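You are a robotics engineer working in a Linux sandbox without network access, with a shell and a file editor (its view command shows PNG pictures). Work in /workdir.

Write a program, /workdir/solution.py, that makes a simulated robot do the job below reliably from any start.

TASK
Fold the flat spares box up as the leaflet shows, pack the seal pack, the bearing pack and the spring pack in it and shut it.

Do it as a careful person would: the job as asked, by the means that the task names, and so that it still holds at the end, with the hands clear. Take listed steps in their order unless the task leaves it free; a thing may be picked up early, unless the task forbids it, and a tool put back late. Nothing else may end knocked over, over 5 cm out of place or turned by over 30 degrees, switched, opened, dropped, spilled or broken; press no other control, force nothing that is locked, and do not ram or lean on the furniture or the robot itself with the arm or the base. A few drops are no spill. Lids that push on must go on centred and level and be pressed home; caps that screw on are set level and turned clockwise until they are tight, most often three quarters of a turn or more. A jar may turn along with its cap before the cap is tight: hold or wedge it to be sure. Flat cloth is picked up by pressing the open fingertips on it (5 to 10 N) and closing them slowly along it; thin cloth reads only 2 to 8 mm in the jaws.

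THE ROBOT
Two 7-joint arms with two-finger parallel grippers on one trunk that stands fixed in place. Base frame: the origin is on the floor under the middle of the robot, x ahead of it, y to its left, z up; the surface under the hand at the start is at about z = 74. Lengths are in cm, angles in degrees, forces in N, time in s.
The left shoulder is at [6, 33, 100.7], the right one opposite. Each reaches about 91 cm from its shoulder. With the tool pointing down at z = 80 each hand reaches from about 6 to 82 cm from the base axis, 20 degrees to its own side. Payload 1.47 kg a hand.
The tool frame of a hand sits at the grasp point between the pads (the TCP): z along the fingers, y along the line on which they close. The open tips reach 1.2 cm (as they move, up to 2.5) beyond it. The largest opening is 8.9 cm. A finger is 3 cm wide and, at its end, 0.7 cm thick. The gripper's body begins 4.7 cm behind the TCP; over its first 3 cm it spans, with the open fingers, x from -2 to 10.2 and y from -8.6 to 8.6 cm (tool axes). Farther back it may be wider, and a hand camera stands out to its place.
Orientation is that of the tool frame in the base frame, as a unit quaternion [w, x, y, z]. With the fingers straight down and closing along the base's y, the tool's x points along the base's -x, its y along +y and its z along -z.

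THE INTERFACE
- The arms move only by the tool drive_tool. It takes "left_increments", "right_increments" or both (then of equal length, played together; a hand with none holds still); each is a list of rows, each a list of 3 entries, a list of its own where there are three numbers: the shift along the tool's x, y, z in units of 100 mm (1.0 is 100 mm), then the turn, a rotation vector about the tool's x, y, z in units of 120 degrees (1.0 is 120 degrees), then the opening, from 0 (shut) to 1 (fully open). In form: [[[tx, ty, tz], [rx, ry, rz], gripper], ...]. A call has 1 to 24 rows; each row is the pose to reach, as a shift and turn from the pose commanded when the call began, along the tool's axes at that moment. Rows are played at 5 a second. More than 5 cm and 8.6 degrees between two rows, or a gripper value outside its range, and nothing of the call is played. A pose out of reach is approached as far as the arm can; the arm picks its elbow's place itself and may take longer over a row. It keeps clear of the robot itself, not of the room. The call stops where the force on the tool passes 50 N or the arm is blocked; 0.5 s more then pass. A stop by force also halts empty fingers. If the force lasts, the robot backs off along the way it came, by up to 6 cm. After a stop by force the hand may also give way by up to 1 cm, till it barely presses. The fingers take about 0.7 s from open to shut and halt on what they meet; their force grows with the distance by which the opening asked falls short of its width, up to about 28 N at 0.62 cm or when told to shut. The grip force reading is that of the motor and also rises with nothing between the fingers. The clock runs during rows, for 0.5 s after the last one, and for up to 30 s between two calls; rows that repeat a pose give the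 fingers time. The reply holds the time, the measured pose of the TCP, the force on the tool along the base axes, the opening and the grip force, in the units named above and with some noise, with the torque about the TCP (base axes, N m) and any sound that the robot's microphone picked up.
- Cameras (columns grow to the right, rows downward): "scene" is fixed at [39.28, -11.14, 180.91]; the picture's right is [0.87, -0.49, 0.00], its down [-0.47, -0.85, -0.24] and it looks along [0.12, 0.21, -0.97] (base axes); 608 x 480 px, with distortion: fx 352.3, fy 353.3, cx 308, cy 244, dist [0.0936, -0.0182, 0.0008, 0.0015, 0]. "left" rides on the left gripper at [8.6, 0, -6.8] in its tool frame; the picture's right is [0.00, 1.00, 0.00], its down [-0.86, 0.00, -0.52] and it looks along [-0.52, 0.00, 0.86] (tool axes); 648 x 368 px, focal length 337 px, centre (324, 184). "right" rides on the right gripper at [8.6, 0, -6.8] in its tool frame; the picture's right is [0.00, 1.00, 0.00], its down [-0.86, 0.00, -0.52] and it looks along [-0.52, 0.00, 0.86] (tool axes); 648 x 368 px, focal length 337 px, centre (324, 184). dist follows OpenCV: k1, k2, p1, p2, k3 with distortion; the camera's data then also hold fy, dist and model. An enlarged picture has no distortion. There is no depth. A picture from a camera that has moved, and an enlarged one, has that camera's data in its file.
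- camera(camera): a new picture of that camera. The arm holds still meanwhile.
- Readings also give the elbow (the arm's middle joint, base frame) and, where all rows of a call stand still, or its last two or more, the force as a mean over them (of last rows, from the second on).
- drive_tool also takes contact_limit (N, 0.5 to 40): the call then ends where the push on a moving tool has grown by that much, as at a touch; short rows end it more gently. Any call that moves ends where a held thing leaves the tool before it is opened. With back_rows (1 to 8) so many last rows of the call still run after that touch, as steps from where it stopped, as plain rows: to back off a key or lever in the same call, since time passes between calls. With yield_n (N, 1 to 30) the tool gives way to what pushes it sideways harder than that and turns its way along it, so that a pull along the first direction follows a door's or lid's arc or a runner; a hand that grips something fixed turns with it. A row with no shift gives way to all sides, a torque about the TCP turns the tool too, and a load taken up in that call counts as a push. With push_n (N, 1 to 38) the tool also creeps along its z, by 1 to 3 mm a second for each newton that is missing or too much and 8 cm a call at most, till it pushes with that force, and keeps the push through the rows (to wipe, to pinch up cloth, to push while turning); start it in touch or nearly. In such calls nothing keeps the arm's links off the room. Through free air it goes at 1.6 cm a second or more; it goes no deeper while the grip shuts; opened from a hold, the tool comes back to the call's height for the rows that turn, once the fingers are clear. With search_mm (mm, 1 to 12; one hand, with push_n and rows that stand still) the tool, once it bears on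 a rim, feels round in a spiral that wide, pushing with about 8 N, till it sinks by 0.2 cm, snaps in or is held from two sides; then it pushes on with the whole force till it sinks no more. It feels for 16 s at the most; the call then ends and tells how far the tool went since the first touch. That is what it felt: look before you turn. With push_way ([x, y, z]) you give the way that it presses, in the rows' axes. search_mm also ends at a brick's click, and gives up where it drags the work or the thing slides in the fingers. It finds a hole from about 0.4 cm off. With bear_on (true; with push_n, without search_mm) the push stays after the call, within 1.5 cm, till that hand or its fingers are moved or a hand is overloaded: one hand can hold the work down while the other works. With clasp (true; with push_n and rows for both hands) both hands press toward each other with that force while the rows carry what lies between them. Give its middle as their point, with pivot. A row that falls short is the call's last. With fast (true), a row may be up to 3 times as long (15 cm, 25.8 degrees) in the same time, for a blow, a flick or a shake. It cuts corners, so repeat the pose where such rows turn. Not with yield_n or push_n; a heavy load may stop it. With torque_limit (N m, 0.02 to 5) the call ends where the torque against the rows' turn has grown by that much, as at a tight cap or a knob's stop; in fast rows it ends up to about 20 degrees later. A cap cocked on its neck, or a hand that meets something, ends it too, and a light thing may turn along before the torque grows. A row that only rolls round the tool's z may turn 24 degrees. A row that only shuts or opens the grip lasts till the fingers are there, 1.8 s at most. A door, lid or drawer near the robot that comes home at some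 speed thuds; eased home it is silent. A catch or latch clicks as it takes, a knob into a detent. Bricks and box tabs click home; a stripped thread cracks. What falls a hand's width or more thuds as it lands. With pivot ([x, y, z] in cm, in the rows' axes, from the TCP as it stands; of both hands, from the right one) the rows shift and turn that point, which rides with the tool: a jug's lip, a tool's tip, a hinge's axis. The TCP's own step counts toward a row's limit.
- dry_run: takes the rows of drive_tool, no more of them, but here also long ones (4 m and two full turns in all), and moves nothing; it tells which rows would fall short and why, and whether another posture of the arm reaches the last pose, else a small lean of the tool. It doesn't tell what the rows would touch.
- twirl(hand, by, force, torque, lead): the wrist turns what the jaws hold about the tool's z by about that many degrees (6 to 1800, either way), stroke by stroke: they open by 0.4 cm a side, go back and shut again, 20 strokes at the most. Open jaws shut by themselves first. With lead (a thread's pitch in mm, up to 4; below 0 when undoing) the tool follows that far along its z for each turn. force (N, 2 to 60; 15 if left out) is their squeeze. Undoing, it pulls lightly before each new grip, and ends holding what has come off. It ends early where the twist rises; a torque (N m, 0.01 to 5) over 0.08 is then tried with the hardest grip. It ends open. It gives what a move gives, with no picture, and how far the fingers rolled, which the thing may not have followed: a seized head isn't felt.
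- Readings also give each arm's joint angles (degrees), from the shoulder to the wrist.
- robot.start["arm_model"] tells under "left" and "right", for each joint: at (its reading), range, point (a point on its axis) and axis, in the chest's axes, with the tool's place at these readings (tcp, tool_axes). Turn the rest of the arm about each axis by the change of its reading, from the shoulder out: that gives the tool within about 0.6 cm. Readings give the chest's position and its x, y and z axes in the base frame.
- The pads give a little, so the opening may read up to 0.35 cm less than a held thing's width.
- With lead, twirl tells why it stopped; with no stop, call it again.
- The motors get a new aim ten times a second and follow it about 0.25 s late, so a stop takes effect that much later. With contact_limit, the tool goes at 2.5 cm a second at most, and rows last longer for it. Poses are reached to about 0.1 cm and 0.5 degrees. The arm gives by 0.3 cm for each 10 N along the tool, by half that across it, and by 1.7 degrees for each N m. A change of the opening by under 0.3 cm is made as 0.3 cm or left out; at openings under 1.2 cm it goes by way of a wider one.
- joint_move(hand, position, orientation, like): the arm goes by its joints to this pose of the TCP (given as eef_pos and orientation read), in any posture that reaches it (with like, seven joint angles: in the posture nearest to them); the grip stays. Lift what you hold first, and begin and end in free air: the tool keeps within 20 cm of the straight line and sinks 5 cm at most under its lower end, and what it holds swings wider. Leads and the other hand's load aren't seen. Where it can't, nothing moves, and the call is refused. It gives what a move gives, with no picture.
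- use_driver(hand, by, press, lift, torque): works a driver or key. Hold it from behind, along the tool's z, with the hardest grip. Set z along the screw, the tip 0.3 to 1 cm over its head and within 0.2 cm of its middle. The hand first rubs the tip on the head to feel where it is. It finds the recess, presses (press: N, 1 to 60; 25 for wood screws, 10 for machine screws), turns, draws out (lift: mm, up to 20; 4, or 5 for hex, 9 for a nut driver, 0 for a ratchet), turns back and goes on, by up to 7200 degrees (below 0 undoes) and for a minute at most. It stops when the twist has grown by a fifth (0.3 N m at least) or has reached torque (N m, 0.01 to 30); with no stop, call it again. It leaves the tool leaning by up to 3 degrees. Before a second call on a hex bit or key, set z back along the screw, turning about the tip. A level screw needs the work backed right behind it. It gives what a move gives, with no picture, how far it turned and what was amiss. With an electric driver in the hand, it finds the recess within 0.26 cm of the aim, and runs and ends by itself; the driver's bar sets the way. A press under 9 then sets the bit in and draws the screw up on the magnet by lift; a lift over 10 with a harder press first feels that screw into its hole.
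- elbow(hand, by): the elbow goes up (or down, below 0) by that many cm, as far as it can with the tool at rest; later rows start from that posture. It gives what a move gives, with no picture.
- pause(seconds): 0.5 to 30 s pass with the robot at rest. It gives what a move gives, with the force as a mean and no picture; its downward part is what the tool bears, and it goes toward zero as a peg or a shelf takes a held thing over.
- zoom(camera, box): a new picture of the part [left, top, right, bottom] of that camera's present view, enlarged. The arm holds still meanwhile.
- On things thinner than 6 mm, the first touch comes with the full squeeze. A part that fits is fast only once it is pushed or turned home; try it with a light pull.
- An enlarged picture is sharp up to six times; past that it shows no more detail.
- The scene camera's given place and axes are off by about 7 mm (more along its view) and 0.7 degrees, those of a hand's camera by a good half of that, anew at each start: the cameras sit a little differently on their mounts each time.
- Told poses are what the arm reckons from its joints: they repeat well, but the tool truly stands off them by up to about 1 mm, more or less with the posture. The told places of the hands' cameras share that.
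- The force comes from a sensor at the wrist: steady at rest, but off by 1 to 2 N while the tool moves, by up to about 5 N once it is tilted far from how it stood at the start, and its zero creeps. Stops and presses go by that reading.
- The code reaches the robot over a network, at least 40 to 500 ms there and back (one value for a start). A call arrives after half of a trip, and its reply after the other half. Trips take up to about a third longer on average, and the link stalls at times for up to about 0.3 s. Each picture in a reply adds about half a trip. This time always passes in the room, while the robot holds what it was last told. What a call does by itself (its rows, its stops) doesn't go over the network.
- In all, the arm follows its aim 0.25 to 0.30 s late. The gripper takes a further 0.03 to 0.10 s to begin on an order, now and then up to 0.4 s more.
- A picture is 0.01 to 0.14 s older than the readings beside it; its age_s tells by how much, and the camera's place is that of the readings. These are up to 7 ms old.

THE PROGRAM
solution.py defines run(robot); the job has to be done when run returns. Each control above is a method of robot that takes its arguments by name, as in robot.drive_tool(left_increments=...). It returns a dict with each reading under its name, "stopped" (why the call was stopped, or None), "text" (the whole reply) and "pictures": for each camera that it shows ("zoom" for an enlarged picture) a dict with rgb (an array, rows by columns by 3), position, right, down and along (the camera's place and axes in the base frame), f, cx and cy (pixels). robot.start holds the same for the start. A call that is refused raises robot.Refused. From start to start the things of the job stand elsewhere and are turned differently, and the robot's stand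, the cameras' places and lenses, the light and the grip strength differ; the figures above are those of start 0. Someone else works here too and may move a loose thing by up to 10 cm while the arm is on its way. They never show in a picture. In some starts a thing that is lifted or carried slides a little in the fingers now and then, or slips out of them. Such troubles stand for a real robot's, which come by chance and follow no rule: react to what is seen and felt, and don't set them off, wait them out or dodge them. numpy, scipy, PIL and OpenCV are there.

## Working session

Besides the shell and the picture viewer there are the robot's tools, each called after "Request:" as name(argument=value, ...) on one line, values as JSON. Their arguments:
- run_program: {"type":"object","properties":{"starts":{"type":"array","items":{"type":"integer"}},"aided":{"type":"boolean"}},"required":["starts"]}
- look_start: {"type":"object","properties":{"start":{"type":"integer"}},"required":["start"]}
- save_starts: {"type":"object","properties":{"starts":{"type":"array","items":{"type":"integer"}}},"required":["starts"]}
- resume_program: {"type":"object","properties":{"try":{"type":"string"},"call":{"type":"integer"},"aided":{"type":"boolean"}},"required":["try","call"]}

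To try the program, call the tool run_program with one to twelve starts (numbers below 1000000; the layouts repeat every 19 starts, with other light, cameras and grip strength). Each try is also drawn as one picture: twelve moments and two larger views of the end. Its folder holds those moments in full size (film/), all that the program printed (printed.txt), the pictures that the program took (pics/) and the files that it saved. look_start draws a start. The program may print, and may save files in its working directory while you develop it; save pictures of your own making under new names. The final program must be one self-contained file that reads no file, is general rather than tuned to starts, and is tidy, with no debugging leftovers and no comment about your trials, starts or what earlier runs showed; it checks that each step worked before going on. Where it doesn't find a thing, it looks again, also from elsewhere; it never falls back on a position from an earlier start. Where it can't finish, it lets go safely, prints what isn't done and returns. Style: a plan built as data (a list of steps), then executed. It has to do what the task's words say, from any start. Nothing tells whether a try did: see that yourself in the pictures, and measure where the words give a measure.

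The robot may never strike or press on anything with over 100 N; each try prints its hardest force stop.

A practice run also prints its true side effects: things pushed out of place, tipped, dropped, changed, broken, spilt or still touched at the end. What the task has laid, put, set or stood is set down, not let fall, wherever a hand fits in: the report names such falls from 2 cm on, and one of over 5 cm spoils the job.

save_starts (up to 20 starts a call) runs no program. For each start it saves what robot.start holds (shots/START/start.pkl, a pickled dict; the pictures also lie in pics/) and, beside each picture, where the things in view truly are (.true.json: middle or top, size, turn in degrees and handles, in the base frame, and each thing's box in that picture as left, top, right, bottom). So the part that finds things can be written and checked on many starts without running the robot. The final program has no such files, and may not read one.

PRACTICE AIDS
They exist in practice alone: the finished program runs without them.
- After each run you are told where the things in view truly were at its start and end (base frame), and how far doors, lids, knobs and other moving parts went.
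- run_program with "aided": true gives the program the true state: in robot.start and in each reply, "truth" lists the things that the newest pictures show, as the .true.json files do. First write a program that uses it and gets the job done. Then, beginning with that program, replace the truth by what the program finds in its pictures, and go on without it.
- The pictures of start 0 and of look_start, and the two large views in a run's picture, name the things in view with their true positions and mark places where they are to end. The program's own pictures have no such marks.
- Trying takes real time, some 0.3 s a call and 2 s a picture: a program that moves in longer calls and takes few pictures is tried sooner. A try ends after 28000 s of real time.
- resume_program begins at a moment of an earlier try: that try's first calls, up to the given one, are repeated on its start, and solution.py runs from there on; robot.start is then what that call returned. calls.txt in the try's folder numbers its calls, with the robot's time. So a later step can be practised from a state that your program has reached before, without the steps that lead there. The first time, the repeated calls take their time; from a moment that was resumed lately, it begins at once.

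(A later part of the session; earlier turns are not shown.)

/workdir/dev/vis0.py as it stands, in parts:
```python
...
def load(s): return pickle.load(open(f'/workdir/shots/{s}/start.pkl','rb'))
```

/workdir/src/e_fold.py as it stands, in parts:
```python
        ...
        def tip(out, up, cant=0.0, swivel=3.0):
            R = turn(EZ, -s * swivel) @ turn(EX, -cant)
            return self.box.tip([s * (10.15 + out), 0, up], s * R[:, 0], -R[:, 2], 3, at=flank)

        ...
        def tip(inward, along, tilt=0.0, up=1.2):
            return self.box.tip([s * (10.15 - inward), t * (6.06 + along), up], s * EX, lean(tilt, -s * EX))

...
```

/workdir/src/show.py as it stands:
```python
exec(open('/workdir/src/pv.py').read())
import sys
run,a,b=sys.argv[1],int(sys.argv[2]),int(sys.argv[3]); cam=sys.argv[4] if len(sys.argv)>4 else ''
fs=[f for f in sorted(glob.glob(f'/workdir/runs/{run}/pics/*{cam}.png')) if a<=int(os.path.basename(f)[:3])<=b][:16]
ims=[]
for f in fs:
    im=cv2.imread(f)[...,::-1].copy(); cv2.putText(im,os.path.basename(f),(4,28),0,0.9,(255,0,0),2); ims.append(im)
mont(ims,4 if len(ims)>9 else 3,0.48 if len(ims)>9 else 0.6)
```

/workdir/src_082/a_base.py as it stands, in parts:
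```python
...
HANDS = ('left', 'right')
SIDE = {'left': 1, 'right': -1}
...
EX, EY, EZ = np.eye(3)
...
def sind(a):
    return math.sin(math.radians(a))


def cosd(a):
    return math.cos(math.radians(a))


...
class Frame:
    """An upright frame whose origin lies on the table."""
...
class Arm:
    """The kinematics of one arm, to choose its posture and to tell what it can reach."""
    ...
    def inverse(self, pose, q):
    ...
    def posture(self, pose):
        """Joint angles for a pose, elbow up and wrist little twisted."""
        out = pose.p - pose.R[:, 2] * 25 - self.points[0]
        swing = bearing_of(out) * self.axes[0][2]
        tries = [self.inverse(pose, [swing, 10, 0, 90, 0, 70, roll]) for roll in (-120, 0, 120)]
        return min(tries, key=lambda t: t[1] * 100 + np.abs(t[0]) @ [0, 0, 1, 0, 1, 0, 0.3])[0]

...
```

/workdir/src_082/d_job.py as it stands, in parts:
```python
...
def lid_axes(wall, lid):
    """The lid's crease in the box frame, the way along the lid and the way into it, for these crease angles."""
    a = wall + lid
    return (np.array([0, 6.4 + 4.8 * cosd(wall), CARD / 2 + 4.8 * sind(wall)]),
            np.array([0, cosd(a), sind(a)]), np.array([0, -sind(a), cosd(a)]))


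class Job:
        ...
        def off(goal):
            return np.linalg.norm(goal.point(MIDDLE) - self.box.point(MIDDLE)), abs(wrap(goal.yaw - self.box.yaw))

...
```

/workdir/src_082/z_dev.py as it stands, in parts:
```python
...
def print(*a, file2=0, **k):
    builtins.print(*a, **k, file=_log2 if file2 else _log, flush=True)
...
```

Request:
run_program(starts=[219,220,222,223,224,225,226,227,228,240])

```text
start 219: the program ran to its end; ended at 1078 s after 409 calls; force stops 0; side effects: none; picture: runs/084_start219/film.png
truly, at the start (base frame, cm): flat spares box middle [54.8, 12.9, 74.1], turned -120.0 degrees; seal pack middle [46.0, 37.0, 74.9], turned -168.0 degrees; flat spares box inside top [55.0, 12.8, 74.3], turned -120.0 degrees; bearing pack middle [37.6, 1.6, 74.9], turned 47.0 degrees; spring pack middle [66.6, -14.8, 74.9], turned 140.0 degrees; flat spares box right side middle [48.6, 2.0, 74.1], turned to 0.0 degrees (shut 90.0, open 0.0); flat spares box right back ear middle [56.3, -2.4, 74.1], turned to 0.0 degrees (shut 90.0, open 0.0); flat spares box inner wall middle [42.4, 19.9, 74.1], turned to -0.0 degrees (shut 90.0, open 0.0); flat spares box wall top middle [44.7, 18.6, 74.1], turned to -0.0 degrees (shut 90.0, open 0.0); flat spares box front wall middle [47.1, 17.2, 74.1], turned to -0.0 degrees (shut 90.0, open 0.0); flat spares box right front ear middle [40.8, 6.4, 74.1], turned to -0.0 degrees (shut 90.0, open 0.0); flat spares box right lid wing middle [64.3, -5.7, 74.1], turned to 0.0 degrees (shut 90.0, open 0.0); flat spares box left front ear middle [53.2, 28.2, 74.1], turned to -0.0 degrees (shut 90.0, open 0.0); flat spares box left side middle [61.0, 23.8, 74.1], turned to 0.0 degrees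 (shut 90.0, open 0.0); flat spares box back wall middle [62.5, 8.5, 74.1], turned to -0.0 degrees (shut 90.0, open 0.0); flat spares box lid middle [69.7, 4.4, 74.1], turned to -0.0 degrees (shut 90.0, open 0.0)
truly, at the end (base frame, cm): flat spares box middle [53.3, -5.3, 74.1], turned 92.0 degrees; flat spares box inside top [53.1, -5.3, 74.3], turned 92.0 degrees; flat spares box right lid wing middle [52.4, 4.4, 76.9], turned to 91.0 degrees (shut 90.0, open 0.0); flat spares box left lid wing middle [53.2, -14.9, 76.9], turned to 91.0 degrees (shut 90.0, open 0.0); flat spares box right side middle [52.9, 4.9, 76.6], turned to 89.8 degrees (shut 90.0, open 0.0); flat spares box left side middle [53.7, -15.4, 76.6], turned to 91.1 degrees (shut 90.0, open 0.0); flat spares box lid middle [52.6, -5.3, 78.7], turned to 94.7 degrees (shut 90.0, open 0.0); flat spares box wall top middle [59.4, -5.0, 79.0], turned to 80.7 degrees (shut 90.0, open 0.0); flat spares box back wall middle [46.8, -5.5, 76.6], turned to 87.5 degrees (shut 90.0, open 0.0); flat spares box inner wall middle [59.0, -5.0, 76.7], turned to 98.4 degrees (shut 90.0, open 0.0); flat spares box lid flap middle [58.6, -5.0, 76.5], turned to 85.0 degrees (shut 90.0, open 0.0); flat spares box front wall middle [59.7, -5.0, 76.6], turned to 89.5 degrees (shut 90.0, open 0.0)
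truly, parts that move: flat spares box right side turns from 90 (shut) to 0 (open) degrees: 0 at the start, 0 to 146.5 on the way, 89.8 at the end; flat spares box right back ear turns from 90 (shut) to 0 (open) degrees: 0 at the start, -27.9 to 158.8 on the way, 89.4 at the end; flat spares box inner wall turns from 90 (shut) to 0 (open) degrees: -0 at the start, -0 to 108.6 on the way, 98.4 at the end; flat spares box wall top turns from 90 (shut) to 0 (open) degrees: -0 at the start, -0 to 97.4 on the way, 80.7 at the end; flat spares box front wall turns from 90 (shut) to 0 (open) degrees: -0 at the start, -0 to 90.6 on the way, 89.5 at the end; flat spares box right front ear turns from 90 (shut) to 0 (open) degrees: -0 at the start, -27.9 to 151.8 on the way, 89.6 at the end; flat spares box right lid wing turns from 90 (shut) to 0 (open) degrees: 0 at the start, 0 to 154 on the way, 91 at the end; flat spares box left front ear turns from 90 (shut) to 0 (open) degrees: -0 at the start, -26.1 to 150.1 on the way, 89.6 at the end
The box is folded, packed and shut.

start 220: the program ran to its end; ended at 826 s after 406 calls; force stops 0; side effects: none; picture: runs/084_start220/film.png
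truly, at the start (base frame, cm): flat spares box middle [54.4, 5.1, 74.1], turned -93.0 degrees; seal pack middle [58.8, 29.8, 74.9], turned 98.0 degrees; flat spares box inside top [54.6, 5.1, 74.3], turned -93.0 degrees; bearing pack middle [60.4, -21.6, 74.9], turned 26.0 degrees; spring pack middle [72.3, -16.5, 74.9], turned -169.0 degrees; flat spares box left front ear middle [46.1, 18.1, 74.1], turned to -0.0 degrees (shut 90.0, open 0.0); flat spares box left side middle [55.1, 17.6, 74.1], turned to 0.0 degrees (shut 90.0, open 0.0); flat spares box front wall middle [45.6, 5.6, 74.1], turned to -0.0 degrees (shut 90.0, open 0.0); flat spares box wall top middle [42.9, 5.7, 74.1], turned to -0.0 degrees (shut 90.0, open 0.0); flat spares box left back ear middle [63.9, 17.1, 74.1], turned to 0.0 degrees (shut 90.0, open 0.0); flat spares box inner wall middle [40.2, 5.9, 74.1], turned to -0.0 degrees (shut 90.0, open 0.0); flat spares box back wall middle [63.2, 4.6, 74.1], turned to -0.0 degrees (shut 90.0, open 0.0); flat spares box left lid wing middle [72.4, 15.6, 74.1], turned to 0.0 degrees (shut 90.0, open 0.0); flat spares box right front ear middle [44.8, -6.9, 74.1], turned to -0.0 degrees (shut 90.0, open 0.0); flat spares box lid middle [71.5, 4.2, 74.1], turned to -0.0 degrees (shut 90.0, open 0.0); flat spares box right side middle [53.7, -7.4, 74.1], turned to 0.0 degrees (shut 90.0, open 0.0)
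truly, at the end (base frame, cm): flat spares box right lid wing middle [53.1, 4.0, 77.0], turned to 89.9 degrees (shut 90.0, open 0.0); flat spares box left lid wing middle [53.3, -15.4, 77.0], turned to 89.3 degrees (shut 90.0, open 0.0); flat spares box right side middle [53.6, 4.5, 76.6], turned to 89.9 degrees (shut 90.0, open 0.0); flat spares box left side middle [53.8, -15.8, 76.6], turned to 90.2 degrees (shut 90.0, open 0.0); flat spares box lid middle [53.0, -5.7, 78.8], turned to 94.0 degrees (shut 90.0, open 0.0); flat spares box wall top middle [59.8, -5.6, 79.0], turned to 80.6 degrees (shut 90.0, open 0.0); flat spares box back wall middle [47.2, -5.7, 76.6], turned to 87.4 degrees (shut 90.0, open 0.0); flat spares box lid flap middle [59.0, -5.6, 76.7], turned to 85.7 degrees (shut 90.0, open 0.0); flat spares box inner wall middle [59.4, -5.6, 76.7], turned to 98.4 degrees (shut 90.0, open 0.0); flat spares box front wall middle [60.1, -5.6, 76.6], turned to 89.5 degrees (shut 90.0, open 0.0)
truly, parts that move: flat spares box left front ear turns from 90 (shut) to 0 (open) degrees: -0 at the start, -25.2 to 151.5 on the way, 89.6 at the end; flat spares box left side turns from 90 (shut) to 0 (open) degrees: 0 at the start, 0 to 145.1 on the way, 90.2 at the end; flat spares box front wall turns from 90 (shut) to 0 (open) degrees: -0 at the start, -0 to 91.5 on the way, 89.5 at the end; flat spares box wall top turns from 90 (shut) to 0 (open) degrees: -0 at the start, -0 to 97.6 on the way, 80.6 at the end; flat spares box left back ear turns from 90 (shut) to 0 (open) degrees: 0 at the start, -25.1 to 160.6 on the way, 89.4 at the end; flat spares box inner wall turns from 90 (shut) to 0 (open) degrees: -0 at the start, -0 to 109.3 on the way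, 98.4 at the end; flat spares box back wall turns from 90 (shut) to 0 (open) degrees: -0 at the start, -0.5 to 90.7 on the way, 87.4 at the end; flat spares box left lid wing turns from 90 (shut) to 0 (open) degrees: 0 at the start, -0.2 to 151.8 on the way, 89.3 at the end
The box is folded, packed and shut.

start 222: the program ran to its end; ended at 776 s after 346 calls; force stops 0; side effects: none; picture: runs/084_start222/film.png
truly, at the start (base frame, cm): flat spares box middle [59.3, -1.1, 74.1], turned 61.0 degrees; seal pack middle [60.9, 25.5, 74.9], turned 96.0 degrees; flat spares box inside top [59.2, -1.0, 74.3], turned 61.0 degrees; bearing pack middle [55.1, -25.0, 74.9], turned -5.0 degrees; spring pack middle [64.7, -34.4, 74.9], turned -128.0 degrees; flat spares box right lid wing middle [49.8, 17.4, 74.1], turned to 0.0 degrees (shut 90.0, open 0.0); flat spares box lid flap middle [37.5, 11.2, 74.1], turned to -0.0 degrees (shut 90.0, open 0.0); flat spares box lid middle [44.4, 7.3, 74.1], turned to -0.0 degrees (shut 90.0, open 0.0); flat spares box right back ear middle [57.8, 14.1, 74.1], turned to 0.0 degrees (shut 90.0, open 0.0); flat spares box back wall middle [51.6, 3.2, 74.1], turned to -0.0 degrees (shut 90.0, open 0.0); flat spares box left back ear middle [45.5, -7.7, 74.1], turned to 0.0 degrees (shut 90.0, open 0.0); flat spares box left side middle [53.1, -12.1, 74.1], turned to 0.0 degrees (shut 90.0, open 0.0); flat spares box left lid wing middle [38.5, -2.6, 74.1], turned to 0.0 degrees (shut 90.0, open 0.0); flat spares box right side middle [65.5, 9.8, 74.1], turned to 0.0 degrees (shut 90.0, open 0.0); flat spares box left front ear middle [61.0, -16.5, 74.1], turned to -0.0 degrees (shut 90.0, open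 0.0); flat spares box right front ear middle [73.3, 5.4, 74.1], turned to -0.0 degrees (shut 90.0, open 0.0)
truly, at the end (base frame, cm): flat spares box left lid wing middle [52.6, -16.0, 77.0], turned to 91.4 degrees (shut 90.0, open 0.0); flat spares box right lid wing middle [52.8, 3.3, 77.0], turned to 92.1 degrees (shut 90.0, open 0.0); flat spares box left side middle [53.1, -16.4, 76.6], turned to 90.8 degrees (shut 90.0, open 0.0); flat spares box right side middle [53.3, 3.8, 76.6], turned to 89.8 degrees (shut 90.0, open 0.0); flat spares box lid middle [52.5, -6.3, 78.8], turned to 93.9 degrees (shut 90.0, open 0.0); flat spares box wall top middle [59.3, -6.4, 79.0], turned to 80.9 degrees (shut 90.0, open 0.0); flat spares box back wall middle [46.7, -6.3, 76.6], turned to 87.5 degrees (shut 90.0, open 0.0); flat spares box lid flap middle [58.5, -6.4, 76.7], turned to 85.8 degrees (shut 90.0, open 0.0); flat spares box inner wall middle [58.9, -6.4, 76.7], turned to 98.1 degrees (shut 90.0, open 0.0); flat spares box front wall middle [59.6, -6.4, 76.6], turned to 89.5 degrees (shut 90.0, open 0.0)
truly, parts that move: flat spares box right lid wing turns from 90 (shut) to 0 (open) degrees: 0 at the start, 0 to 155.9 on the way, 92.1 at the end; flat spares box lid flap turns from 90 (shut) to 0 (open) degrees: -0 at the start, -0 to 103.5 on the way, 85.8 at the end; flat spares box lid turns from 90 (shut) to 0 (open) degrees: -0 at the start, -0.6 to 93.9 on the way, 93.9 at the end; flat spares box right back ear turns from 90 (shut) to 0 (open) degrees: 0 at the start, -27.4 to 162.1 on the way, 89.4 at the end; flat spares box back wall turns from 90 (shut) to 0 (open) degrees: -0 at the start, -0.5 to 90.7 on the way, 87.5 at the end; flat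 spares box left back ear turns from 90 (shut) to 0 (open) degrees: 0 at the start, -24.5 to 161.3 on the way, 89.5 at the end; flat spares box left side turns from 90 (shut) to 0 (open) degrees: 0 at the start, 0 to 144.8 on the way, 90.8 at the end; flat spares box left lid wing turns from 90 (shut) to 0 (open) degrees: 0 at the start, -0.3 to 154.3 on the way, 91.4 at the end
The box is folded, packed and shut.

start 223: the program ran to its end; ended at 738 s after 359 calls; force stops 0; side effects: none; picture: runs/084_start223/film.png
truly, at the start (base frame, cm): flat spares box middle [63.3, 0.6, 74.1], turned -13.0 degrees; seal pack middle [64.6, 35.1, 74.9], turned 55.0 degrees; flat spares box inside top [63.3, 0.7, 74.3], turned -13.0 degrees; bearing pack middle [55.0, -24.2, 74.9], turned 179.0 degrees; spring pack middle [55.6, -35.5, 74.9], turned 21.0 degrees; flat spares box left back ear middle [53.1, 12.0, 74.1], turned to 0.0 degrees (shut 90.0, open 0.0); flat spares box left side middle [51.0, 3.4, 74.1], turned to 0.0 degrees (shut 90.0, open 0.0); flat spares box left lid wing middle [56.1, 20.1, 74.1], turned to 0.0 degrees (shut 90.0, open 0.0); flat spares box left front ear middle [49.0, -5.3, 74.1], turned to -0.0 degrees (shut 90.0, open 0.0); flat spares box back wall middle [65.3, 9.2, 74.1], turned to -0.0 degrees (shut 90.0, open 0.0); flat spares box lid middle [67.2, 17.2, 74.1], turned to -0.0 degrees (shut 90.0, open 0.0); flat spares box inner wall middle [60.0, -13.3, 74.1], turned to -0.0 degrees (shut 90.0, open 0.0); flat spares box front wall middle [61.3, -8.0, 74.1], turned to -0.0 degrees (shut 90.0, open 0.0); flat spares box wall top middle [60.6, -10.7, 74.1], turned to -0.0 degrees (shut 90.0, open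 0.0); flat spares box lid flap middle [69.0, 24.9, 74.1], turned to 0.0 degrees (shut 90.0, open 0.0); flat spares box right back ear middle [77.5, 6.2, 74.1], turned to 0.0 degrees (shut 90.0, open 0.0)
truly, at the end (base frame, cm): flat spares box middle [25.4, -4.6, 11.5], turned 96.0 degrees; seal pack middle [64.6, 35.1, 74.9], turned 55.0 degrees; flat spares box inside top [25.7, -4.6, 11.5], turned 96.0 degrees; bearing pack middle [63.8, -37.5, 74.9], turned 177.0 degrees; spring pack middle [55.5, -39.2, 74.9], turned 22.0 degrees
truly, parts that move: flat spares box left back ear turns from 90 (shut) to 0 (open) degrees: 0 at the start, -26.5 to 158.9 on the way, 94.2 at the end; flat spares box left side turns from 90 (shut) to 0 (open) degrees: 0 at the start, 0 to 145.6 on the way, 90.4 at the end; flat spares box left lid wing turns from 90 (shut) to 0 (open) degrees: 0 at the start, 0 to 153 on the way, 91.4 at the end; flat spares box left front ear turns from 90 (shut) to 0 (open) degrees: -0 at the start, -26.5 to 148.7 on the way, 89.6 at the end; flat spares box back wall turns from 90 (shut) to 0 (open) degrees: -0 at the start, -1 to 86.1 on the way, 47.3 at the end; flat spares box lid turns from 90 (shut) to 0 (open) degrees: -0 at the start, -1 to 30.4 on the way, 18.6 at the end; flat spares box inner wall turns from 90 (shut) to 0 (open) degrees: -0 at the start, -0 to 109.3 on the way, 98.3 at the end; flat spares box front wall turns from 90 (shut) to 0 (open) degrees: -0 at the start, -0 to 92.2 on the way, 89.5 at the end
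fold the flap in: a pose is out of reach
fold the flap in: the box is not to be seen
fold the flap in: the box is not to be seen
fold the flap in: the box is not to be seen
fold the flap in: a pose is out of reach
fold the flap in: the box is not to be seen
Not done: fold the flap in; pack the seal pack; pack the bearing pack; pack the spring pack; count the packs in the tray; shut the lid; see that the wings are inside

start 224: the program ran to its end; ended at 885 s after 415 calls; force stops 0; side effects: none; picture: runs/084_start224/film.png
truly, at the start (base frame, cm): flat spares box middle [59.7, -4.9, 74.1], turned -143.0 degrees; seal pack middle [58.6, 27.8, 74.9], turned -174.0 degrees; flat spares box inside top [59.8, -5.0, 74.3], turned -143.0 degrees; bearing pack middle [55.4, -25.3, 74.9], turned 97.0 degrees; spring pack middle [46.9, -30.5, 74.9], turned -14.0 degrees; flat spares box inner wall middle [51.1, 6.5, 74.1], turned to -0.0 degrees (shut 90.0, open 0.0); flat spares box wall top middle [52.7, 4.3, 74.1], turned to -0.0 degrees (shut 90.0, open 0.0); flat spares box front wall middle [54.4, 2.2, 74.1], turned to -0.0 degrees (shut 90.0, open 0.0); flat spares box right front ear middle [44.2, -5.2, 74.1], turned to -0.0 degrees (shut 90.0, open 0.0); flat spares box right lid wing middle [60.9, -25.7, 74.1], turned to 0.0 degrees (shut 90.0, open 0.0); flat spares box left front ear middle [64.3, 9.8, 74.1], turned to -0.0 degrees (shut 90.0, open 0.0); flat spares box right back ear middle [54.9, -19.4, 74.1], turned to 0.0 degrees (shut 90.0, open 0.0); flat spares box right side middle [49.6, -12.4, 74.1], turned to 0.0 degrees (shut 90.0, open 0.0); flat spares box lid flap middle [74.6, -24.9, 74.1], turned to 0.0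 degrees (shut 90.0, open 0.0); flat spares box lid middle [69.9, -18.6, 74.1], turned to -0.0 degrees (shut 90.0, open 0.0); flat spares box left side middle [69.7, 2.6, 74.1], turned to 0.0 degrees (shut 90.0, open 0.0)
truly, at the end (base frame, cm): flat spares box right lid wing middle [53.1, 4.4, 77.0], turned to 89.2 degrees (shut 90.0, open 0.0); flat spares box left lid wing middle [53.9, -14.9, 77.0], turned to 92.5 degrees (shut 90.0, open 0.0); flat spares box right side middle [53.5, 4.9, 76.6], turned to 89.5 degrees (shut 90.0, open 0.0); flat spares box left side middle [54.4, -15.4, 76.6], turned to 91.0 degrees (shut 90.0, open 0.0); flat spares box lid middle [53.3, -5.3, 78.8], turned to 94.0 degrees (shut 90.0, open 0.0); flat spares box wall top middle [60.1, -5.0, 79.0], turned to 80.7 degrees (shut 90.0, open 0.0); flat spares box back wall middle [47.5, -5.5, 76.6], turned to 87.5 degrees (shut 90.0, open 0.0); flat spares box lid flap middle [59.2, -5.0, 76.7], turned to 85.7 degrees (shut 90.0, open 0.0); flat spares box inner wall middle [59.7, -5.0, 76.7], turned to 98.3 degrees (shut 90.0, open 0.0); flat spares box front wall middle [60.4, -5.0, 76.6], turned to 89.5 degrees (shut 90.0, open 0.0)
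truly, parts that move: flat spares box inner wall turns from 90 (shut) to 0 (open) degrees: -0 at the start, -0 to 109 on the way, 98.3 at the end; flat spares box wall top turns from 90 (shut) to 0 (open) degrees: -0 at the start, -0 to 97.8 on the way, 80.7 at the end; flat spares box front wall turns from 90 (shut) to 0 (open) degrees: -0 at the start, -0 to 91.2 on the way, 89.5 at the end; flat spares box right front ear turns from 90 (shut) to 0 (open) degrees: -0 at the start, -21.9 to 153.6 on the way, 89.6 at the end; flat spares box right lid wing turns from 90 (shut) to 0 (open) degrees: 0 at the start, 0 to 151.1 on the way, 89.2 at the end; flat spares box left front ear turns from 90 (shut) to 0 (open) degrees: -0 at the start, -28 to 147.7 on the way, 89.6 at the end; flat spares box right back ear turns from 90 (shut) to 0 (open) degrees: 0 at the start, -21.8 to 162.9 on the way, 89.6 at the end; flat spares box right side turns from 90 (shut) to 0 (open) degrees: 0 at the start, 0 to 143.9 on the way, 89.5 at the end
pack the bearing pack: the fingers missed the bearing pack
The box is folded, packed and shut.

start 225: the program ran to its end; ended at 792 s after 358 calls; force stops 0; side effects: none; picture: runs/084_start225/film.png
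truly, at the start (base frame, cm): flat spares box middle [51.6, 16.2, 74.1], turned 82.0 degrees; seal pack middle [42.5, 41.0, 74.9], turned -65.0 degrees; flat spares box inside top [51.5, 16.2, 74.3], turned 82.0 degrees; bearing pack middle [46.4, -3.3, 74.9], turned 140.0 degrees; spring pack middle [44.4, -21.2, 74.9], turned -146.0 degrees; flat spares box right side middle [53.3, 28.7, 74.1], turned to 0.0 degrees (shut 90.0, open 0.0); flat spares box right back ear middle [44.6, 29.8, 74.1], turned to 0.0 degrees (shut 90.0, open 0.0); flat spares box back wall middle [42.9, 17.4, 74.1], turned to -0.0 degrees (shut 90.0, open 0.0); flat spares box left side middle [50.0, 3.8, 74.1], turned to 0.0 degrees (shut 90.0, open 0.0); flat spares box right lid wing middle [35.9, 29.9, 74.1], turned to 0.0 degrees (shut 90.0, open 0.0); flat spares box right front ear middle [62.2, 27.5, 74.1], turned to -0.0 degrees (shut 90.0, open 0.0); flat spares box left back ear middle [41.3, 4.9, 74.1], turned to 0.0 degrees (shut 90.0, open 0.0); flat spares box lid middle [34.7, 18.5, 74.1], turned to -0.0 degrees (shut 90.0, open 0.0); flat spares box front wall middle [60.4, 15.0, 74.1], turned to -0.0 degrees (shut 90.0, open 0.0); flat spares box left front ear middle [58.9, 2.6, 74.1], turned to -0.0 degrees (shut 90.0, open 0.0); flat spares box wall top middle [63.1, 14.7, 74.1], turned to -0.0 degrees (shut 90.0, open 0.0)
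truly, at the end (base frame, cm): flat spares box right lid wing middle [52.7, 3.6, 77.1], turned to 92.4 degrees (shut 90.0, open 0.0); flat spares box left lid wing middle [52.8, -15.6, 77.1], turned to 94.8 degrees (shut 90.0, open 0.0); flat spares box right side middle [53.1, 4.1, 76.6], turned to 89.8 degrees (shut 90.0, open 0.0); flat spares box left side middle [53.2, -16.2, 76.6], turned to 91.0 degrees (shut 90.0, open 0.0); flat spares box lid middle [52.5, -6.1, 78.9], turned to 92.9 degrees (shut 90.0, open 0.0); flat spares box wall top middle [59.3, -6.0, 79.0], turned to 81.0 degrees (shut 90.0, open 0.0); flat spares box back wall middle [46.6, -6.1, 76.6], turned to 87.4 degrees (shut 90.0, open 0.0); flat spares box lid flap middle [58.4, -6.0, 76.9], turned to 86.7 degrees (shut 90.0, open 0.0); flat spares box inner wall middle [58.9, -6.0, 76.7], turned to 98.1 degrees (shut 90.0, open 0.0); flat spares box front wall middle [59.6, -6.0, 76.6], turned to 89.5 degrees (shut 90.0, open 0.0)
truly, parts that move: flat spares box right side turns from 90 (shut) to 0 (open) degrees: 0 at the start, 0 to 146.6 on the way, 89.8 at the end; flat spares box right back ear turns from 90 (shut) to 0 (open) degrees: 0 at the start, -27.9 to 162.4 on the way, 89.4 at the end; flat spares box back wall turns from 90 (shut) to 0 (open) degrees: -0 at the start, -0.5 to 90.7 on the way, 87.4 at the end; flat spares box left side turns from 90 (shut) to 0 (open) degrees: 0 at the start, 0 to 146.6 on the way, 91 at the end; flat spares box right lid wing turns from 90 (shut) to 0 (open) degrees: 0 at the start, -0.1 to 156 on the way, 92.4 at the end; flat spares box right front ear turns from 90 (shut) to 0 (open) degrees: -0 at the start, -27.9 to 152.2 on the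 way, 89.6 at the end; flat spares box left back ear turns from 90 (shut) to 0 (open) degrees: 0 at the start, -27.9 to 159 on the way, 89.5 at the end; flat spares box lid turns from 90 (shut) to 0 (open) degrees: -0 at the start, -0 to 92.9 on the way, 92.9 at the end
The box is folded, packed and shut.

start 226: the program ran to its end; ended at 891 s after 409 calls; force stops 0; side effects: none; picture: runs/084_start226/film.png
truly, at the start (base frame, cm): flat spares box middle [45.2, -6.6, 74.1], turned -100.0 degrees; seal pack middle [46.6, 21.1, 74.9], turned 58.0 degrees; flat spares box inside top [45.4, -6.6, 74.3], turned -100.0 degrees; bearing pack middle [47.8, -46.2, 74.9], turned 38.0 degrees; spring pack middle [44.8, -31.1, 74.9], turned 152.0 degrees; flat spares box left side middle [47.3, 5.8, 74.1], turned to 0.0 degrees (shut 90.0, open 0.0); flat spares box left front ear middle [38.5, 7.3, 74.1], turned to -0.0 degrees (shut 90.0, open 0.0); flat spares box left back ear middle [56.0, 4.3, 74.1], turned to 0.0 degrees (shut 90.0, open 0.0); flat spares box front wall middle [36.5, -5.1, 74.1], turned to -0.0 degrees (shut 90.0, open 0.0); flat spares box wall top middle [33.8, -4.6, 74.1], turned to -0.0 degrees (shut 90.0, open 0.0); flat spares box back wall middle [53.9, -8.1, 74.1], turned to -0.0 degrees (shut 90.0, open 0.0); flat spares box inner wall middle [31.2, -4.1, 74.1], turned to -0.0 degrees (shut 90.0, open 0.0); flat spares box left lid wing middle [64.3, 1.8, 74.1], turned to 0.0 degrees (shut 90.0, open 0.0); flat spares box lid middle [62.1, -9.5, 74.1], turned to -0.0 degrees (shut 90.0, open 0.0); flat spares box right back ear middle [51.7, -20.4, 74.1], turned to 0.0 degrees (shut 90.0, open 0.0);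 flat spares box right side middle [43.1, -19.0, 74.1], turned to 0.0 degrees (shut 90.0, open 0.0)
truly, at the end (base frame, cm): flat spares box middle [53.1, -6.5, 74.1], turned 90.0 degrees; flat spares box inside top [53.0, -6.5, 74.3], turned 90.0 degrees; flat spares box left lid wing middle [52.6, -16.1, 76.9], turned to 93.4 degrees (shut 90.0, open 0.0); flat spares box right lid wing middle [52.7, 3.2, 76.9], turned to 90.1 degrees (shut 90.0, open 0.0); flat spares box left side middle [53.1, -16.6, 76.6], turned to 91.5 degrees (shut 90.0, open 0.0); flat spares box right side middle [53.2, 3.7, 76.6], turned to 90.0 degrees (shut 90.0, open 0.0); flat spares box lid middle [52.4, -6.5, 78.7], turned to 94.9 degrees (shut 90.0, open 0.0); flat spares box wall top middle [59.2, -6.5, 79.0], turned to 80.9 degrees (shut 90.0, open 0.0); flat spares box back wall middle [46.6, -6.5, 76.6], turned to 87.5 degrees (shut 90.0, open 0.0); flat spares box inner wall middle [58.8, -6.5, 76.7], turned to 98.1 degrees (shut 90.0, open 0.0); flat spares box lid flap middle [58.4, -6.5, 76.5], turned to 84.8 degrees (shut 90.0, open 0.0); flat spares box front wall middle [59.6, -6.5, 76.6], turned to 89.5 degrees (shut 90.0, open 0.0)
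truly, parts that move: flat spares box left side turns from 90 (shut) to 0 (open) degrees: 0 at the start, 0 to 146.6 on the way, 91.5 at the end; flat spares box left front ear turns from 90 (shut) to 0 (open) degrees: -0 at the start, -27.9 to 149.6 on the way, 89.6 at the end; flat spares box left back ear turns from 90 (shut) to 0 (open) degrees: 0 at the start, -27.9 to 157.6 on the way, 89.5 at the end; flat spares box front wall turns from 90 (shut) to 0 (open) degrees: -0 at the start, -0 to 91 on the way, 89.5 at the end; flat spares box wall top turns from 90 (shut) to 0 (open) degrees: -0 at the start, -0 to 97.2 on the way, 80.9 at the end; flat spares box back wall turns from 90 (shut) to 0 (open) degrees: -0 at the start, -0.5 to 90.6 on the way, 87.5 at the end; flat spares box inner wall turns from 90 (shut) to 0 (open) degrees: -0 at the start, -0 to 108.6 on the way, 98.1 at the end; flat spares box left lid wing turns from 90 (shut) to 0 (open) degrees: 0 at the start, 0 to 158.2 on the way, 93.4 at the end
pack the spring pack: the fingers missed the spring pack
The box is folded, packed and shut.

start 227: the program ran to its end; ended at 761 s after 370 calls; force stops 0; side effects: none; picture: runs/084_start227/film.png
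truly, at the start (base frame, cm): flat spares box middle [53.0, -3.6, 74.1], turned -157.0 degrees; seal pack middle [45.5, 19.9, 74.9], turned 44.0 degrees; flat spares box inside top [53.1, -3.8, 74.3], turned -157.0 degrees; bearing pack middle [58.3, -41.6, 74.9], turned 163.0 degrees; spring pack middle [81.3, -31.8, 74.9], turned 82.0 degrees; flat spares box right back ear middle [45.0, -16.7, 74.1], turned to 0.0 degrees (shut 90.0, open 0.0); flat spares box right lid wing middle [49.4, -24.2, 74.1], turned to 0.0 degrees (shut 90.0, open 0.0); flat spares box inner wall middle [47.4, 9.5, 74.1], turned to -0.0 degrees (shut 90.0, open 0.0); flat spares box wall top middle [48.4, 7.0, 74.1], turned to -0.0 degrees (shut 90.0, open 0.0); flat spares box front wall middle [49.5, 4.5, 74.1], turned to -0.0 degrees (shut 90.0, open 0.0); flat spares box right side middle [41.5, -8.6, 74.1], turned to 0.0 degrees (shut 90.0, open 0.0); flat spares box right front ear middle [37.9, -0.4, 74.1], turned to -0.0 degrees (shut 90.0, open 0.0); flat spares box left front ear middle [61.0, 9.6, 74.1], turned to -0.0 degrees (shut 90.0, open 0.0); flat spares box back wall middle [56.5, -11.7, 74.1], turned to -0.0 degrees (shut 90.0, open 0.0); flat spares box lid middle [59.8, -19.3, 74.1], turned to -0.0 degrees (shut 90.0, open 0.0); flat spares box lid flap middle [63.0, -26.5, 74.1], turned to 0.0 degrees (shut 90.0, open 0.0)
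truly, at the end (base frame, cm): flat spares box left lid wing middle [53.4, -15.4, 77.2], turned to 92.2 degrees (shut 90.0, open 0.0); flat spares box right lid wing middle [53.3, 3.9, 77.2], turned to 90.5 degrees (shut 90.0, open 0.0); flat spares box left side middle [53.9, -15.9, 76.6], turned to 90.8 degrees (shut 90.0, open 0.0); flat spares box right side middle [53.8, 4.4, 76.6], turned to 90.1 degrees (shut 90.0, open 0.0); flat spares box right back ear middle [47.7, 1.7, 76.5], turned to 89.4 degrees (shut 90.0, open 0.0); flat spares box lid middle [53.1, -5.8, 78.9], turned to 92.7 degrees (shut 90.0, open 0.0); flat spares box wall top middle [59.9, -5.7, 79.0], turned to 81.0 degrees (shut 90.0, open 0.0); flat spares box back wall middle [47.3, -5.8, 76.6], turned to 87.4 degrees (shut 90.0, open 0.0); flat spares box lid flap middle [59.1, -5.7, 77.0], turned to 86.9 degrees (shut 90.0, open 0.0); flat spares box inner wall middle [59.5, -5.7, 76.7], turned to 98.1 degrees (shut 90.0, open 0.0); flat spares box front wall middle [60.2, -5.7, 76.6], turned to 89.5 degrees (shut 90.0, open 0.0)
truly, parts that move: flat spares box right back ear turns from 90 (shut) to 0 (open) degrees: 0 at the start, -27.9 to 161.7 on the way, 89.4 at the end; flat spares box right lid wing turns from 90 (shut) to 0 (open) degrees: 0 at the start, -0.2 to 153 on the way, 90.5 at the end; flat spares box inner wall turns from 90 (shut) to 0 (open) degrees: -0 at the start, -0 to 108.5 on the way, 98.1 at the end; flat spares box wall top turns from 90 (shut) to 0 (open) degrees: -0 at the start, -0 to 97.5 on the way, 81 at the end; flat spares box front wall turns from 90 (shut) to 0 (open) degrees: -0 at the start, -0 to 91.4 on the way, 89.5 at the end; flat spares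 box right side turns from 90 (shut) to 0 (open) degrees: 0 at the start, 0 to 146.7 on the way, 90.1 at the end; flat spares box right front ear turns from 90 (shut) to 0 (open) degrees: -0 at the start, -27.9 to 147.6 on the way, 89.6 at the end; flat spares box left front ear turns from 90 (shut) to 0 (open) degrees: -0 at the start, -34.4 to 149.1 on the way, 89.6 at the end
The box is folded, packed and shut.

start 228: the program ran to its end; ended at 974 s after 407 calls; force stops 0; side effects: none; picture: runs/084_start228/film.png
truly, at the start (base frame, cm): flat spares box middle [56.6, 10.1, 74.1], turned -113.0 degrees; seal pack middle [52.6, 38.3, 74.9], turned -52.0 degrees; flat spares box inside top [56.8, 10.1, 74.3], turned -113.0 degrees; bearing pack middle [48.0, -8.1, 74.9], turned -16.0 degrees; spring pack middle [56.1, -22.4, 74.9], turned -174.0 degrees; flat spares box inner wall middle [43.5, 15.8, 74.1], turned to -0.0 degrees (shut 90.0, open 0.0); flat spares box wall top middle [46.0, 14.7, 74.1], turned to -0.0 degrees (shut 90.0, open 0.0); flat spares box left front ear middle [53.3, 25.2, 74.1], turned to -0.0 degrees (shut 90.0, open 0.0); flat spares box front wall middle [48.5, 13.6, 74.1], turned to -0.0 degrees (shut 90.0, open 0.0); flat spares box right side middle [51.6, -1.4, 74.1], turned to 0.0 degrees (shut 90.0, open 0.0); flat spares box right front ear middle [43.4, 2.2, 74.1], turned to -0.0 degrees (shut 90.0, open 0.0); flat spares box right back ear middle [59.7, -4.9, 74.1], turned to 0.0 degrees (shut 90.0, open 0.0); flat spares box left side middle [61.6, 21.7, 74.1], turned to 0.0 degrees (shut 90.0, open 0.0); flat spares box right lid wing middle [68.1, -7.3, 74.1], turned to 0.0 degrees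 (shut 90.0, open 0.0); flat spares box back wall middle [64.7, 6.6, 74.1], turned to -0.0 degrees (shut 90.0, open 0.0)
truly, at the end (base frame, cm): flat spares box left lid wing middle [52.6, -16.8, 77.3], turned to 91.4 degrees (shut 90.0, open 0.0); flat spares box right lid wing middle [53.1, 2.5, 77.3], turned to 92.4 degrees (shut 90.0, open 0.0); flat spares box left side middle [53.0, -17.2, 76.6], turned to 91.5 degrees (shut 90.0, open 0.0); flat spares box right side middle [53.5, 3.0, 76.6], turned to 89.5 degrees (shut 90.0, open 0.0); flat spares box lid middle [52.5, -7.1, 79.1], turned to 91.3 degrees (shut 90.0, open 0.0); flat spares box wall top middle [59.4, -7.3, 79.0], turned to 80.9 degrees (shut 90.0, open 0.0); flat spares box back wall middle [46.7, -7.0, 76.6], turned to 87.2 degrees (shut 90.0, open 0.0); flat spares box lid flap middle [58.5, -7.3, 77.3], turned to 88.1 degrees (shut 90.0, open 0.0); flat spares box inner wall middle [59.0, -7.3, 76.7], turned to 98.1 degrees (shut 90.0, open 0.0); flat spares box front wall middle [59.7, -7.3, 76.6], turned to 89.5 degrees (shut 90.0, open 0.0)
truly, parts that move: flat spares box inner wall turns from 90 (shut) to 0 (open) degrees: -0 at the start, -0 to 109.3 on the way, 98.1 at the end; flat spares box wall top turns from 90 (shut) to 0 (open) degrees: -0 at the start, -0 to 97.5 on the way, 80.9 at the end; flat spares box left front ear turns from 90 (shut) to 0 (open) degrees: -0 at the start, -27.4 to 152 on the way, 89.6 at the end; flat spares box front wall turns from 90 (shut) to 0 (open) degrees: -0 at the start, -0 to 90.9 on the way, 89.5 at the end; flat spares box right side turns from 90 (shut) to 0 (open) degrees: 0 at the start, 0 to 146.7 on the way, 89.5 at the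 end; flat spares box right front ear turns from 90 (shut) to 0 (open) degrees: -0 at the start, -27.9 to 149.4 on the way, 89.6 at the end; flat spares box right back ear turns from 90 (shut) to 0 (open) degrees: 0 at the start, -27.9 to 158.8 on the way, 89.4 at the end; flat spares box left side turns from 90 (shut) to 0 (open) degrees: 0 at the start, 0 to 145.9 on the way, 91.5 at the end
The box is folded, packed and shut.

start 240: the program ran to its end; ended at 819 s after 338 calls; force stops 0; side effects: none; picture: runs/084_start240/film.png
truly, at the start (base frame, cm): flat spares box middle [57.9, -12.9, 74.1], turned 49.0 degrees; seal pack middle [70.8, 29.4, 74.9], turned -93.0 degrees; flat spares box inside top [57.8, -12.8, 74.3], turned 49.0 degrees; bearing pack middle [72.2, -36.7, 74.9], turned -119.0 degrees; spring pack middle [49.4, -32.5, 74.9], turned 50.0 degrees; flat spares box left side middle [49.7, -22.4, 74.1], turned to 0.0 degrees (shut 90.0, open 0.0); flat spares box left front ear middle [56.5, -28.3, 74.1], turned to -0.0 degrees (shut 90.0, open 0.0); flat spares box left back ear middle [43.0, -16.6, 74.1], turned to 0.0 degrees (shut 90.0, open 0.0); flat spares box lid flap middle [39.0, 3.5, 74.1], turned to 0.0 degrees (shut 90.0, open 0.0); flat spares box left lid wing middle [37.2, -10.1, 74.1], turned to 0.0 degrees (shut 90.0, open 0.0); flat spares box front wall middle [64.6, -18.7, 74.1], turned to -0.0 degrees (shut 90.0, open 0.0); flat spares box wall top middle [66.6, -20.5, 74.1], turned to -0.0 degrees (shut 90.0, open 0.0); flat spares box lid middle [45.0, -1.7, 74.1], turned to -0.0 degrees (shut 90.0, open 0.0); flat spares box inner wall middle [68.7, -22.2, 74.1], turned to -0.0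 degrees (shut 90.0, open 0.0); flat spares box right lid wing middle [52.3, 7.2, 74.1], turned to 0.0 degrees (shut 90.0, open 0.0); flat spares box back wall middle [51.2, -7.1, 74.1], turned to -0.0 degrees (shut 90.0, open 0.0)
truly, at the end (base frame, cm): flat spares box right lid wing middle [52.9, 3.7, 77.2], turned to 90.8 degrees (shut 90.0, open 0.0); flat spares box left lid wing middle [53.1, -15.6, 77.2], turned to 90.1 degrees (shut 90.0, open 0.0); flat spares box right side middle [53.3, 4.2, 76.6], turned to 89.8 degrees (shut 90.0, open 0.0); flat spares box left side middle [53.5, -16.0, 76.6], turned to 91.4 degrees (shut 90.0, open 0.0); flat spares box lid middle [52.7, -5.9, 79.0], turned to 92.6 degrees (shut 90.0, open 0.0); flat spares box wall top middle [59.5, -5.9, 79.0], turned to 80.7 degrees (shut 90.0, open 0.0); flat spares box back wall middle [46.9, -6.0, 76.6], turned to 87.3 degrees (shut 90.0, open 0.0); flat spares box lid flap middle [58.7, -5.9, 77.0], turned to 87.0 degrees (shut 90.0, open 0.0); flat spares box inner wall middle [59.1, -5.9, 76.7], turned to 98.4 degrees (shut 90.0, open 0.0); flat spares box front wall middle [59.8, -5.9, 76.6], turned to 89.5 degrees (shut 90.0, open 0.0)
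truly, parts that move: flat spares box left side turns from 90 (shut) to 0 (open) degrees: 0 at the start, 0 to 146.5 on the way, 91.4 at the end; flat spares box left front ear turns from 90 (shut) to 0 (open) degrees: -0 at the start, -27.9 to 150.3 on the way, 89.6 at the end; flat spares box left back ear turns from 90 (shut) to 0 (open) degrees: 0 at the start, -27.9 to 157.4 on the way, 89.5 at the end; flat spares box lid flap turns from 90 (shut) to 0 (open) degrees: 0 at the start, 0 to 106.1 on the way, 87 at the end; flat spares box left lid wing turns from 90 (shut) to 0 (open) degrees: 0 at the start, 0 to 152.5 on the way, 90.1 at the end; flat spares box front wall turns from 90 (shut) to 0 (open) degrees: -0 at the start, -0 to 91 on the way, 89.5 at the end; flat spares box wall top turns from 90 (shut) to 0 (open) degrees: -0 at the start, -0 to 97.1 on the way, 80.7 at the end; flat spares box lid turns from 90 (shut) to 0 (open) degrees: -0 at the start, -0.8 to 92.6 on the way, 92.6 at the end
The box is folded, packed and shut.
```

```bash
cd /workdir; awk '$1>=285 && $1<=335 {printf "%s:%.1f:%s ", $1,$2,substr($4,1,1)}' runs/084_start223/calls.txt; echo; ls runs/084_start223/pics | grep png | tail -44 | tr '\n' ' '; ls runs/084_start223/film
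```

```text
285:584.4:c 286:587.3:d 287:589.6:d 288:591.4:d 289:593.4:d 290:597.7:d 291:599.4:d 292:610.0:p 293:613.8:d 294:615.3:d 295:616.5:d 296:619.6:d 297:621.2:j 298:621.4:c 299:621.5:c 300:623.5:d 301:626.5:d 302:628.4:d 303:634.5:d 304:635.3:d 305:636.7:d 306:637.6:d 307:638.9:d 308:642.5:d 309:644.6:j 310:644.8:c 311:644.9:c 312:648.0:d 313:648.1:c 314:648.3:c 315:649.8:d 316:649.9:c 317:650.0:c 318:660.8:d 319:662.6:d 320:668.7:d 321:669.5:d 322:680.1:p 323:682.0:d 324:683.4:d 325:686.1:d 326:688.3:d 327:690.2:j 328:690.3:c 329:690.5:c 330:693.3:d 331:693.4:c 332:693.6:c 333:695.1:d 334:695.2:c 335:695.4:c 
237_left.png 238_right.png 245_left.png 246_right.png 260_left.png 261_right.png 274_left.png 275_right.png 282_left.png 283_right.png 290_left.png 291_right.png 304_left.png 305_right.png 314_left.png 315_right.png 328_left.png 329_right.png 343_left.png 344_right.png 356_left.png 357_right.png 359_left.png 360_right.png 362_left.png 363_right.png 375_left.png 376_right.png 378_left.png 379_right.png 381_left.png 382_right.png 384_left.png 385_right.png 387_left.png 388_right.png 390_left.png 391_right.png 400_left.png 401_right.png 403_left.png 404_right.png 406_left.png 407_right.png 00_0s.png
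01_25s.png
02_64s.png
03_90s.png
04_114s.png
05_147s.png
06_221s.png
07_293s.png
08_365s.png
09_455s.png
10_643s.png
11_738s.png
```

View /workdir/runs/084_start223/film.png

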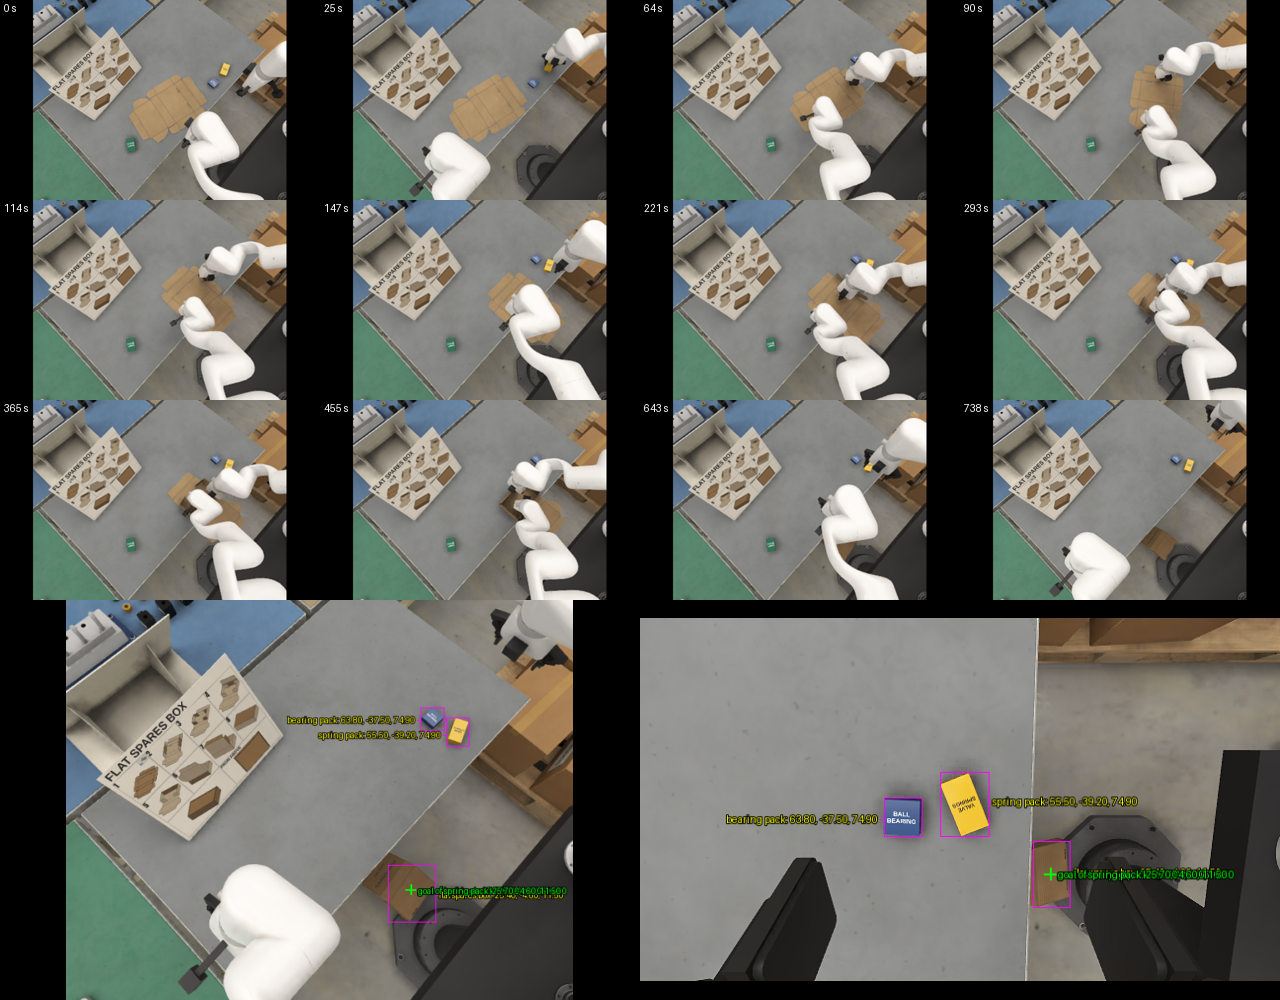

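```bash
cd /workdir/src && cat > /tmp/t.py <<'EOF'
exec(open('/workdir/src/off.py').read())
import pickle
S=pickle.load(open('/workdir/runs/075_start43/states.pkl','rb')); st=pickle.loads(S['fold the left wing in'])
arms={h:Arm(st['model'][0][h],np.array(st['model'][1])) for h in HANDS}
crease,u,inward=lid_axes(44,17)
for x0 in (53.5,58):
  box=Frame(x0,-6,74,90)
  for hand,cam,ln in (('left',1,0),('left',1,25),('left',-1,0),('left',-1,20),('right',1,0),('right',-1,20)):
    s=SIDE[hand]; arm=arms[hand]
    def grip(a):
        flap=u*cosd(a)+inward*sind(a)
        return box.tip(crease+u*11.81+flap*1.1+EX*3*s,cam*s*EX,-flap*cosd(ln)-s*EX*sind(ln))
    q=arm.posture(grip(0)); out=[]
    for a in range(0,99,7):
        q,e=arm.inverse(grip(a),q)
        if a in (0,35,70,98): out.append('%s e%.1f'%(np.int32(q).tolist(),e))
    print(x0,hand,cam,ln,*out)
EOF
./py /tmp/t.py | tr -d ','; ./py show.py 084_start223 328 357
```

```text
53.5 left 1 0 [55 -3 2 136 -41 37 173] e1.8 [46 8 0 114 4 60 133] e0.0 [33 36 2 79 21 98 122] e0.0 [26 69 7 38 32 130 130] e0.0
53.5 left 1 25 [26 -10 18 156 -23 -4 153] e0.0 [40 -1 0 132 35 41 105] e0.0 [24 22 3 104 40 80 110] e0.0 [17 45 6 83 44 104 120] e0.0
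53.5 left -1 0 [56 -3 0 136 -41 37 -1] e0.0 [46 8 0 114 4 60 -46] e0.0 [33 36 2 79 21 98 -57] e0.0 [26 69 7 38 32 130 -49] e0.0
53.5 left -1 20 [37 -9 7 151 -43 5 -7] e0.0 [41 0 0 129 27 44 -66] e0.0 [26 24 3 100 35 83 -66] e0.0 [19 48 6 76 41 108 -57] e0.0
53.5 right 1 0 [38 -23 6 156 -36 29 164] e0.0 [35 -5 0 131 3 59 122] e0.0 [24 24 1 97 15 95 111] e0.0 [18 51 3 69 22 124 113] e0.0
53.5 right -1 20 [36 -28 0 170 0 3 -57] e0.0 [28 -12 -2 141 26 49 -79] e0.0 [15 16 1 110 30 87 -76] e0.0 [10 41 3 88 33 112 -67] e0.0
58 left 1 0 [52 0 0 132 -41 35 173] e0.3 [42 14 0 106 4 63 130] e0.0 [30 45 3 64 19 105 122] e0.0 [19 76 24 29 18 132 136] e4.4
58 left 1 25 [37 -3 5 150 -13 -4 140] e0.0 [35 5 0 124 34 44 103] e0.0 [21 30 4 93 37 84 111] e0.0 [15 54 7 67 43 110 125] e0.0
58 left -1 0 [52 0 0 132 -41 35 -5] e0.0 [42 14 0 106 4 63 -49] e0.0 [30 45 3 64 19 105 -57] e0.0 [19 76 24 29 18 132 -42] e4.4
58 left -1 20 [38 -3 3 146 -37 3 -17] e0.0 [36 6 0 121 26 47 -69] e0.0 [23 32 4 88 33 87 -65] e0.0 [17 59 8 58 40 115 -52] e0.0
58 right 1 0 [33 -15 5 151 -38 26 161] e0.0 [31 1 0 123 3 60 119] e0.0 [22 32 1 85 14 100 111] e0.0 [17 65 4 43 23 135 117] e0.0
58 right -1 20 [38 -19 -4 163 6 1 -68] e0.0 [24 -4 -1 133 26 51 -82] e0.0 [13 24 2 99 28 90 -75] e0.0 [8 50 4 72 33 117 -64] e0.0
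```

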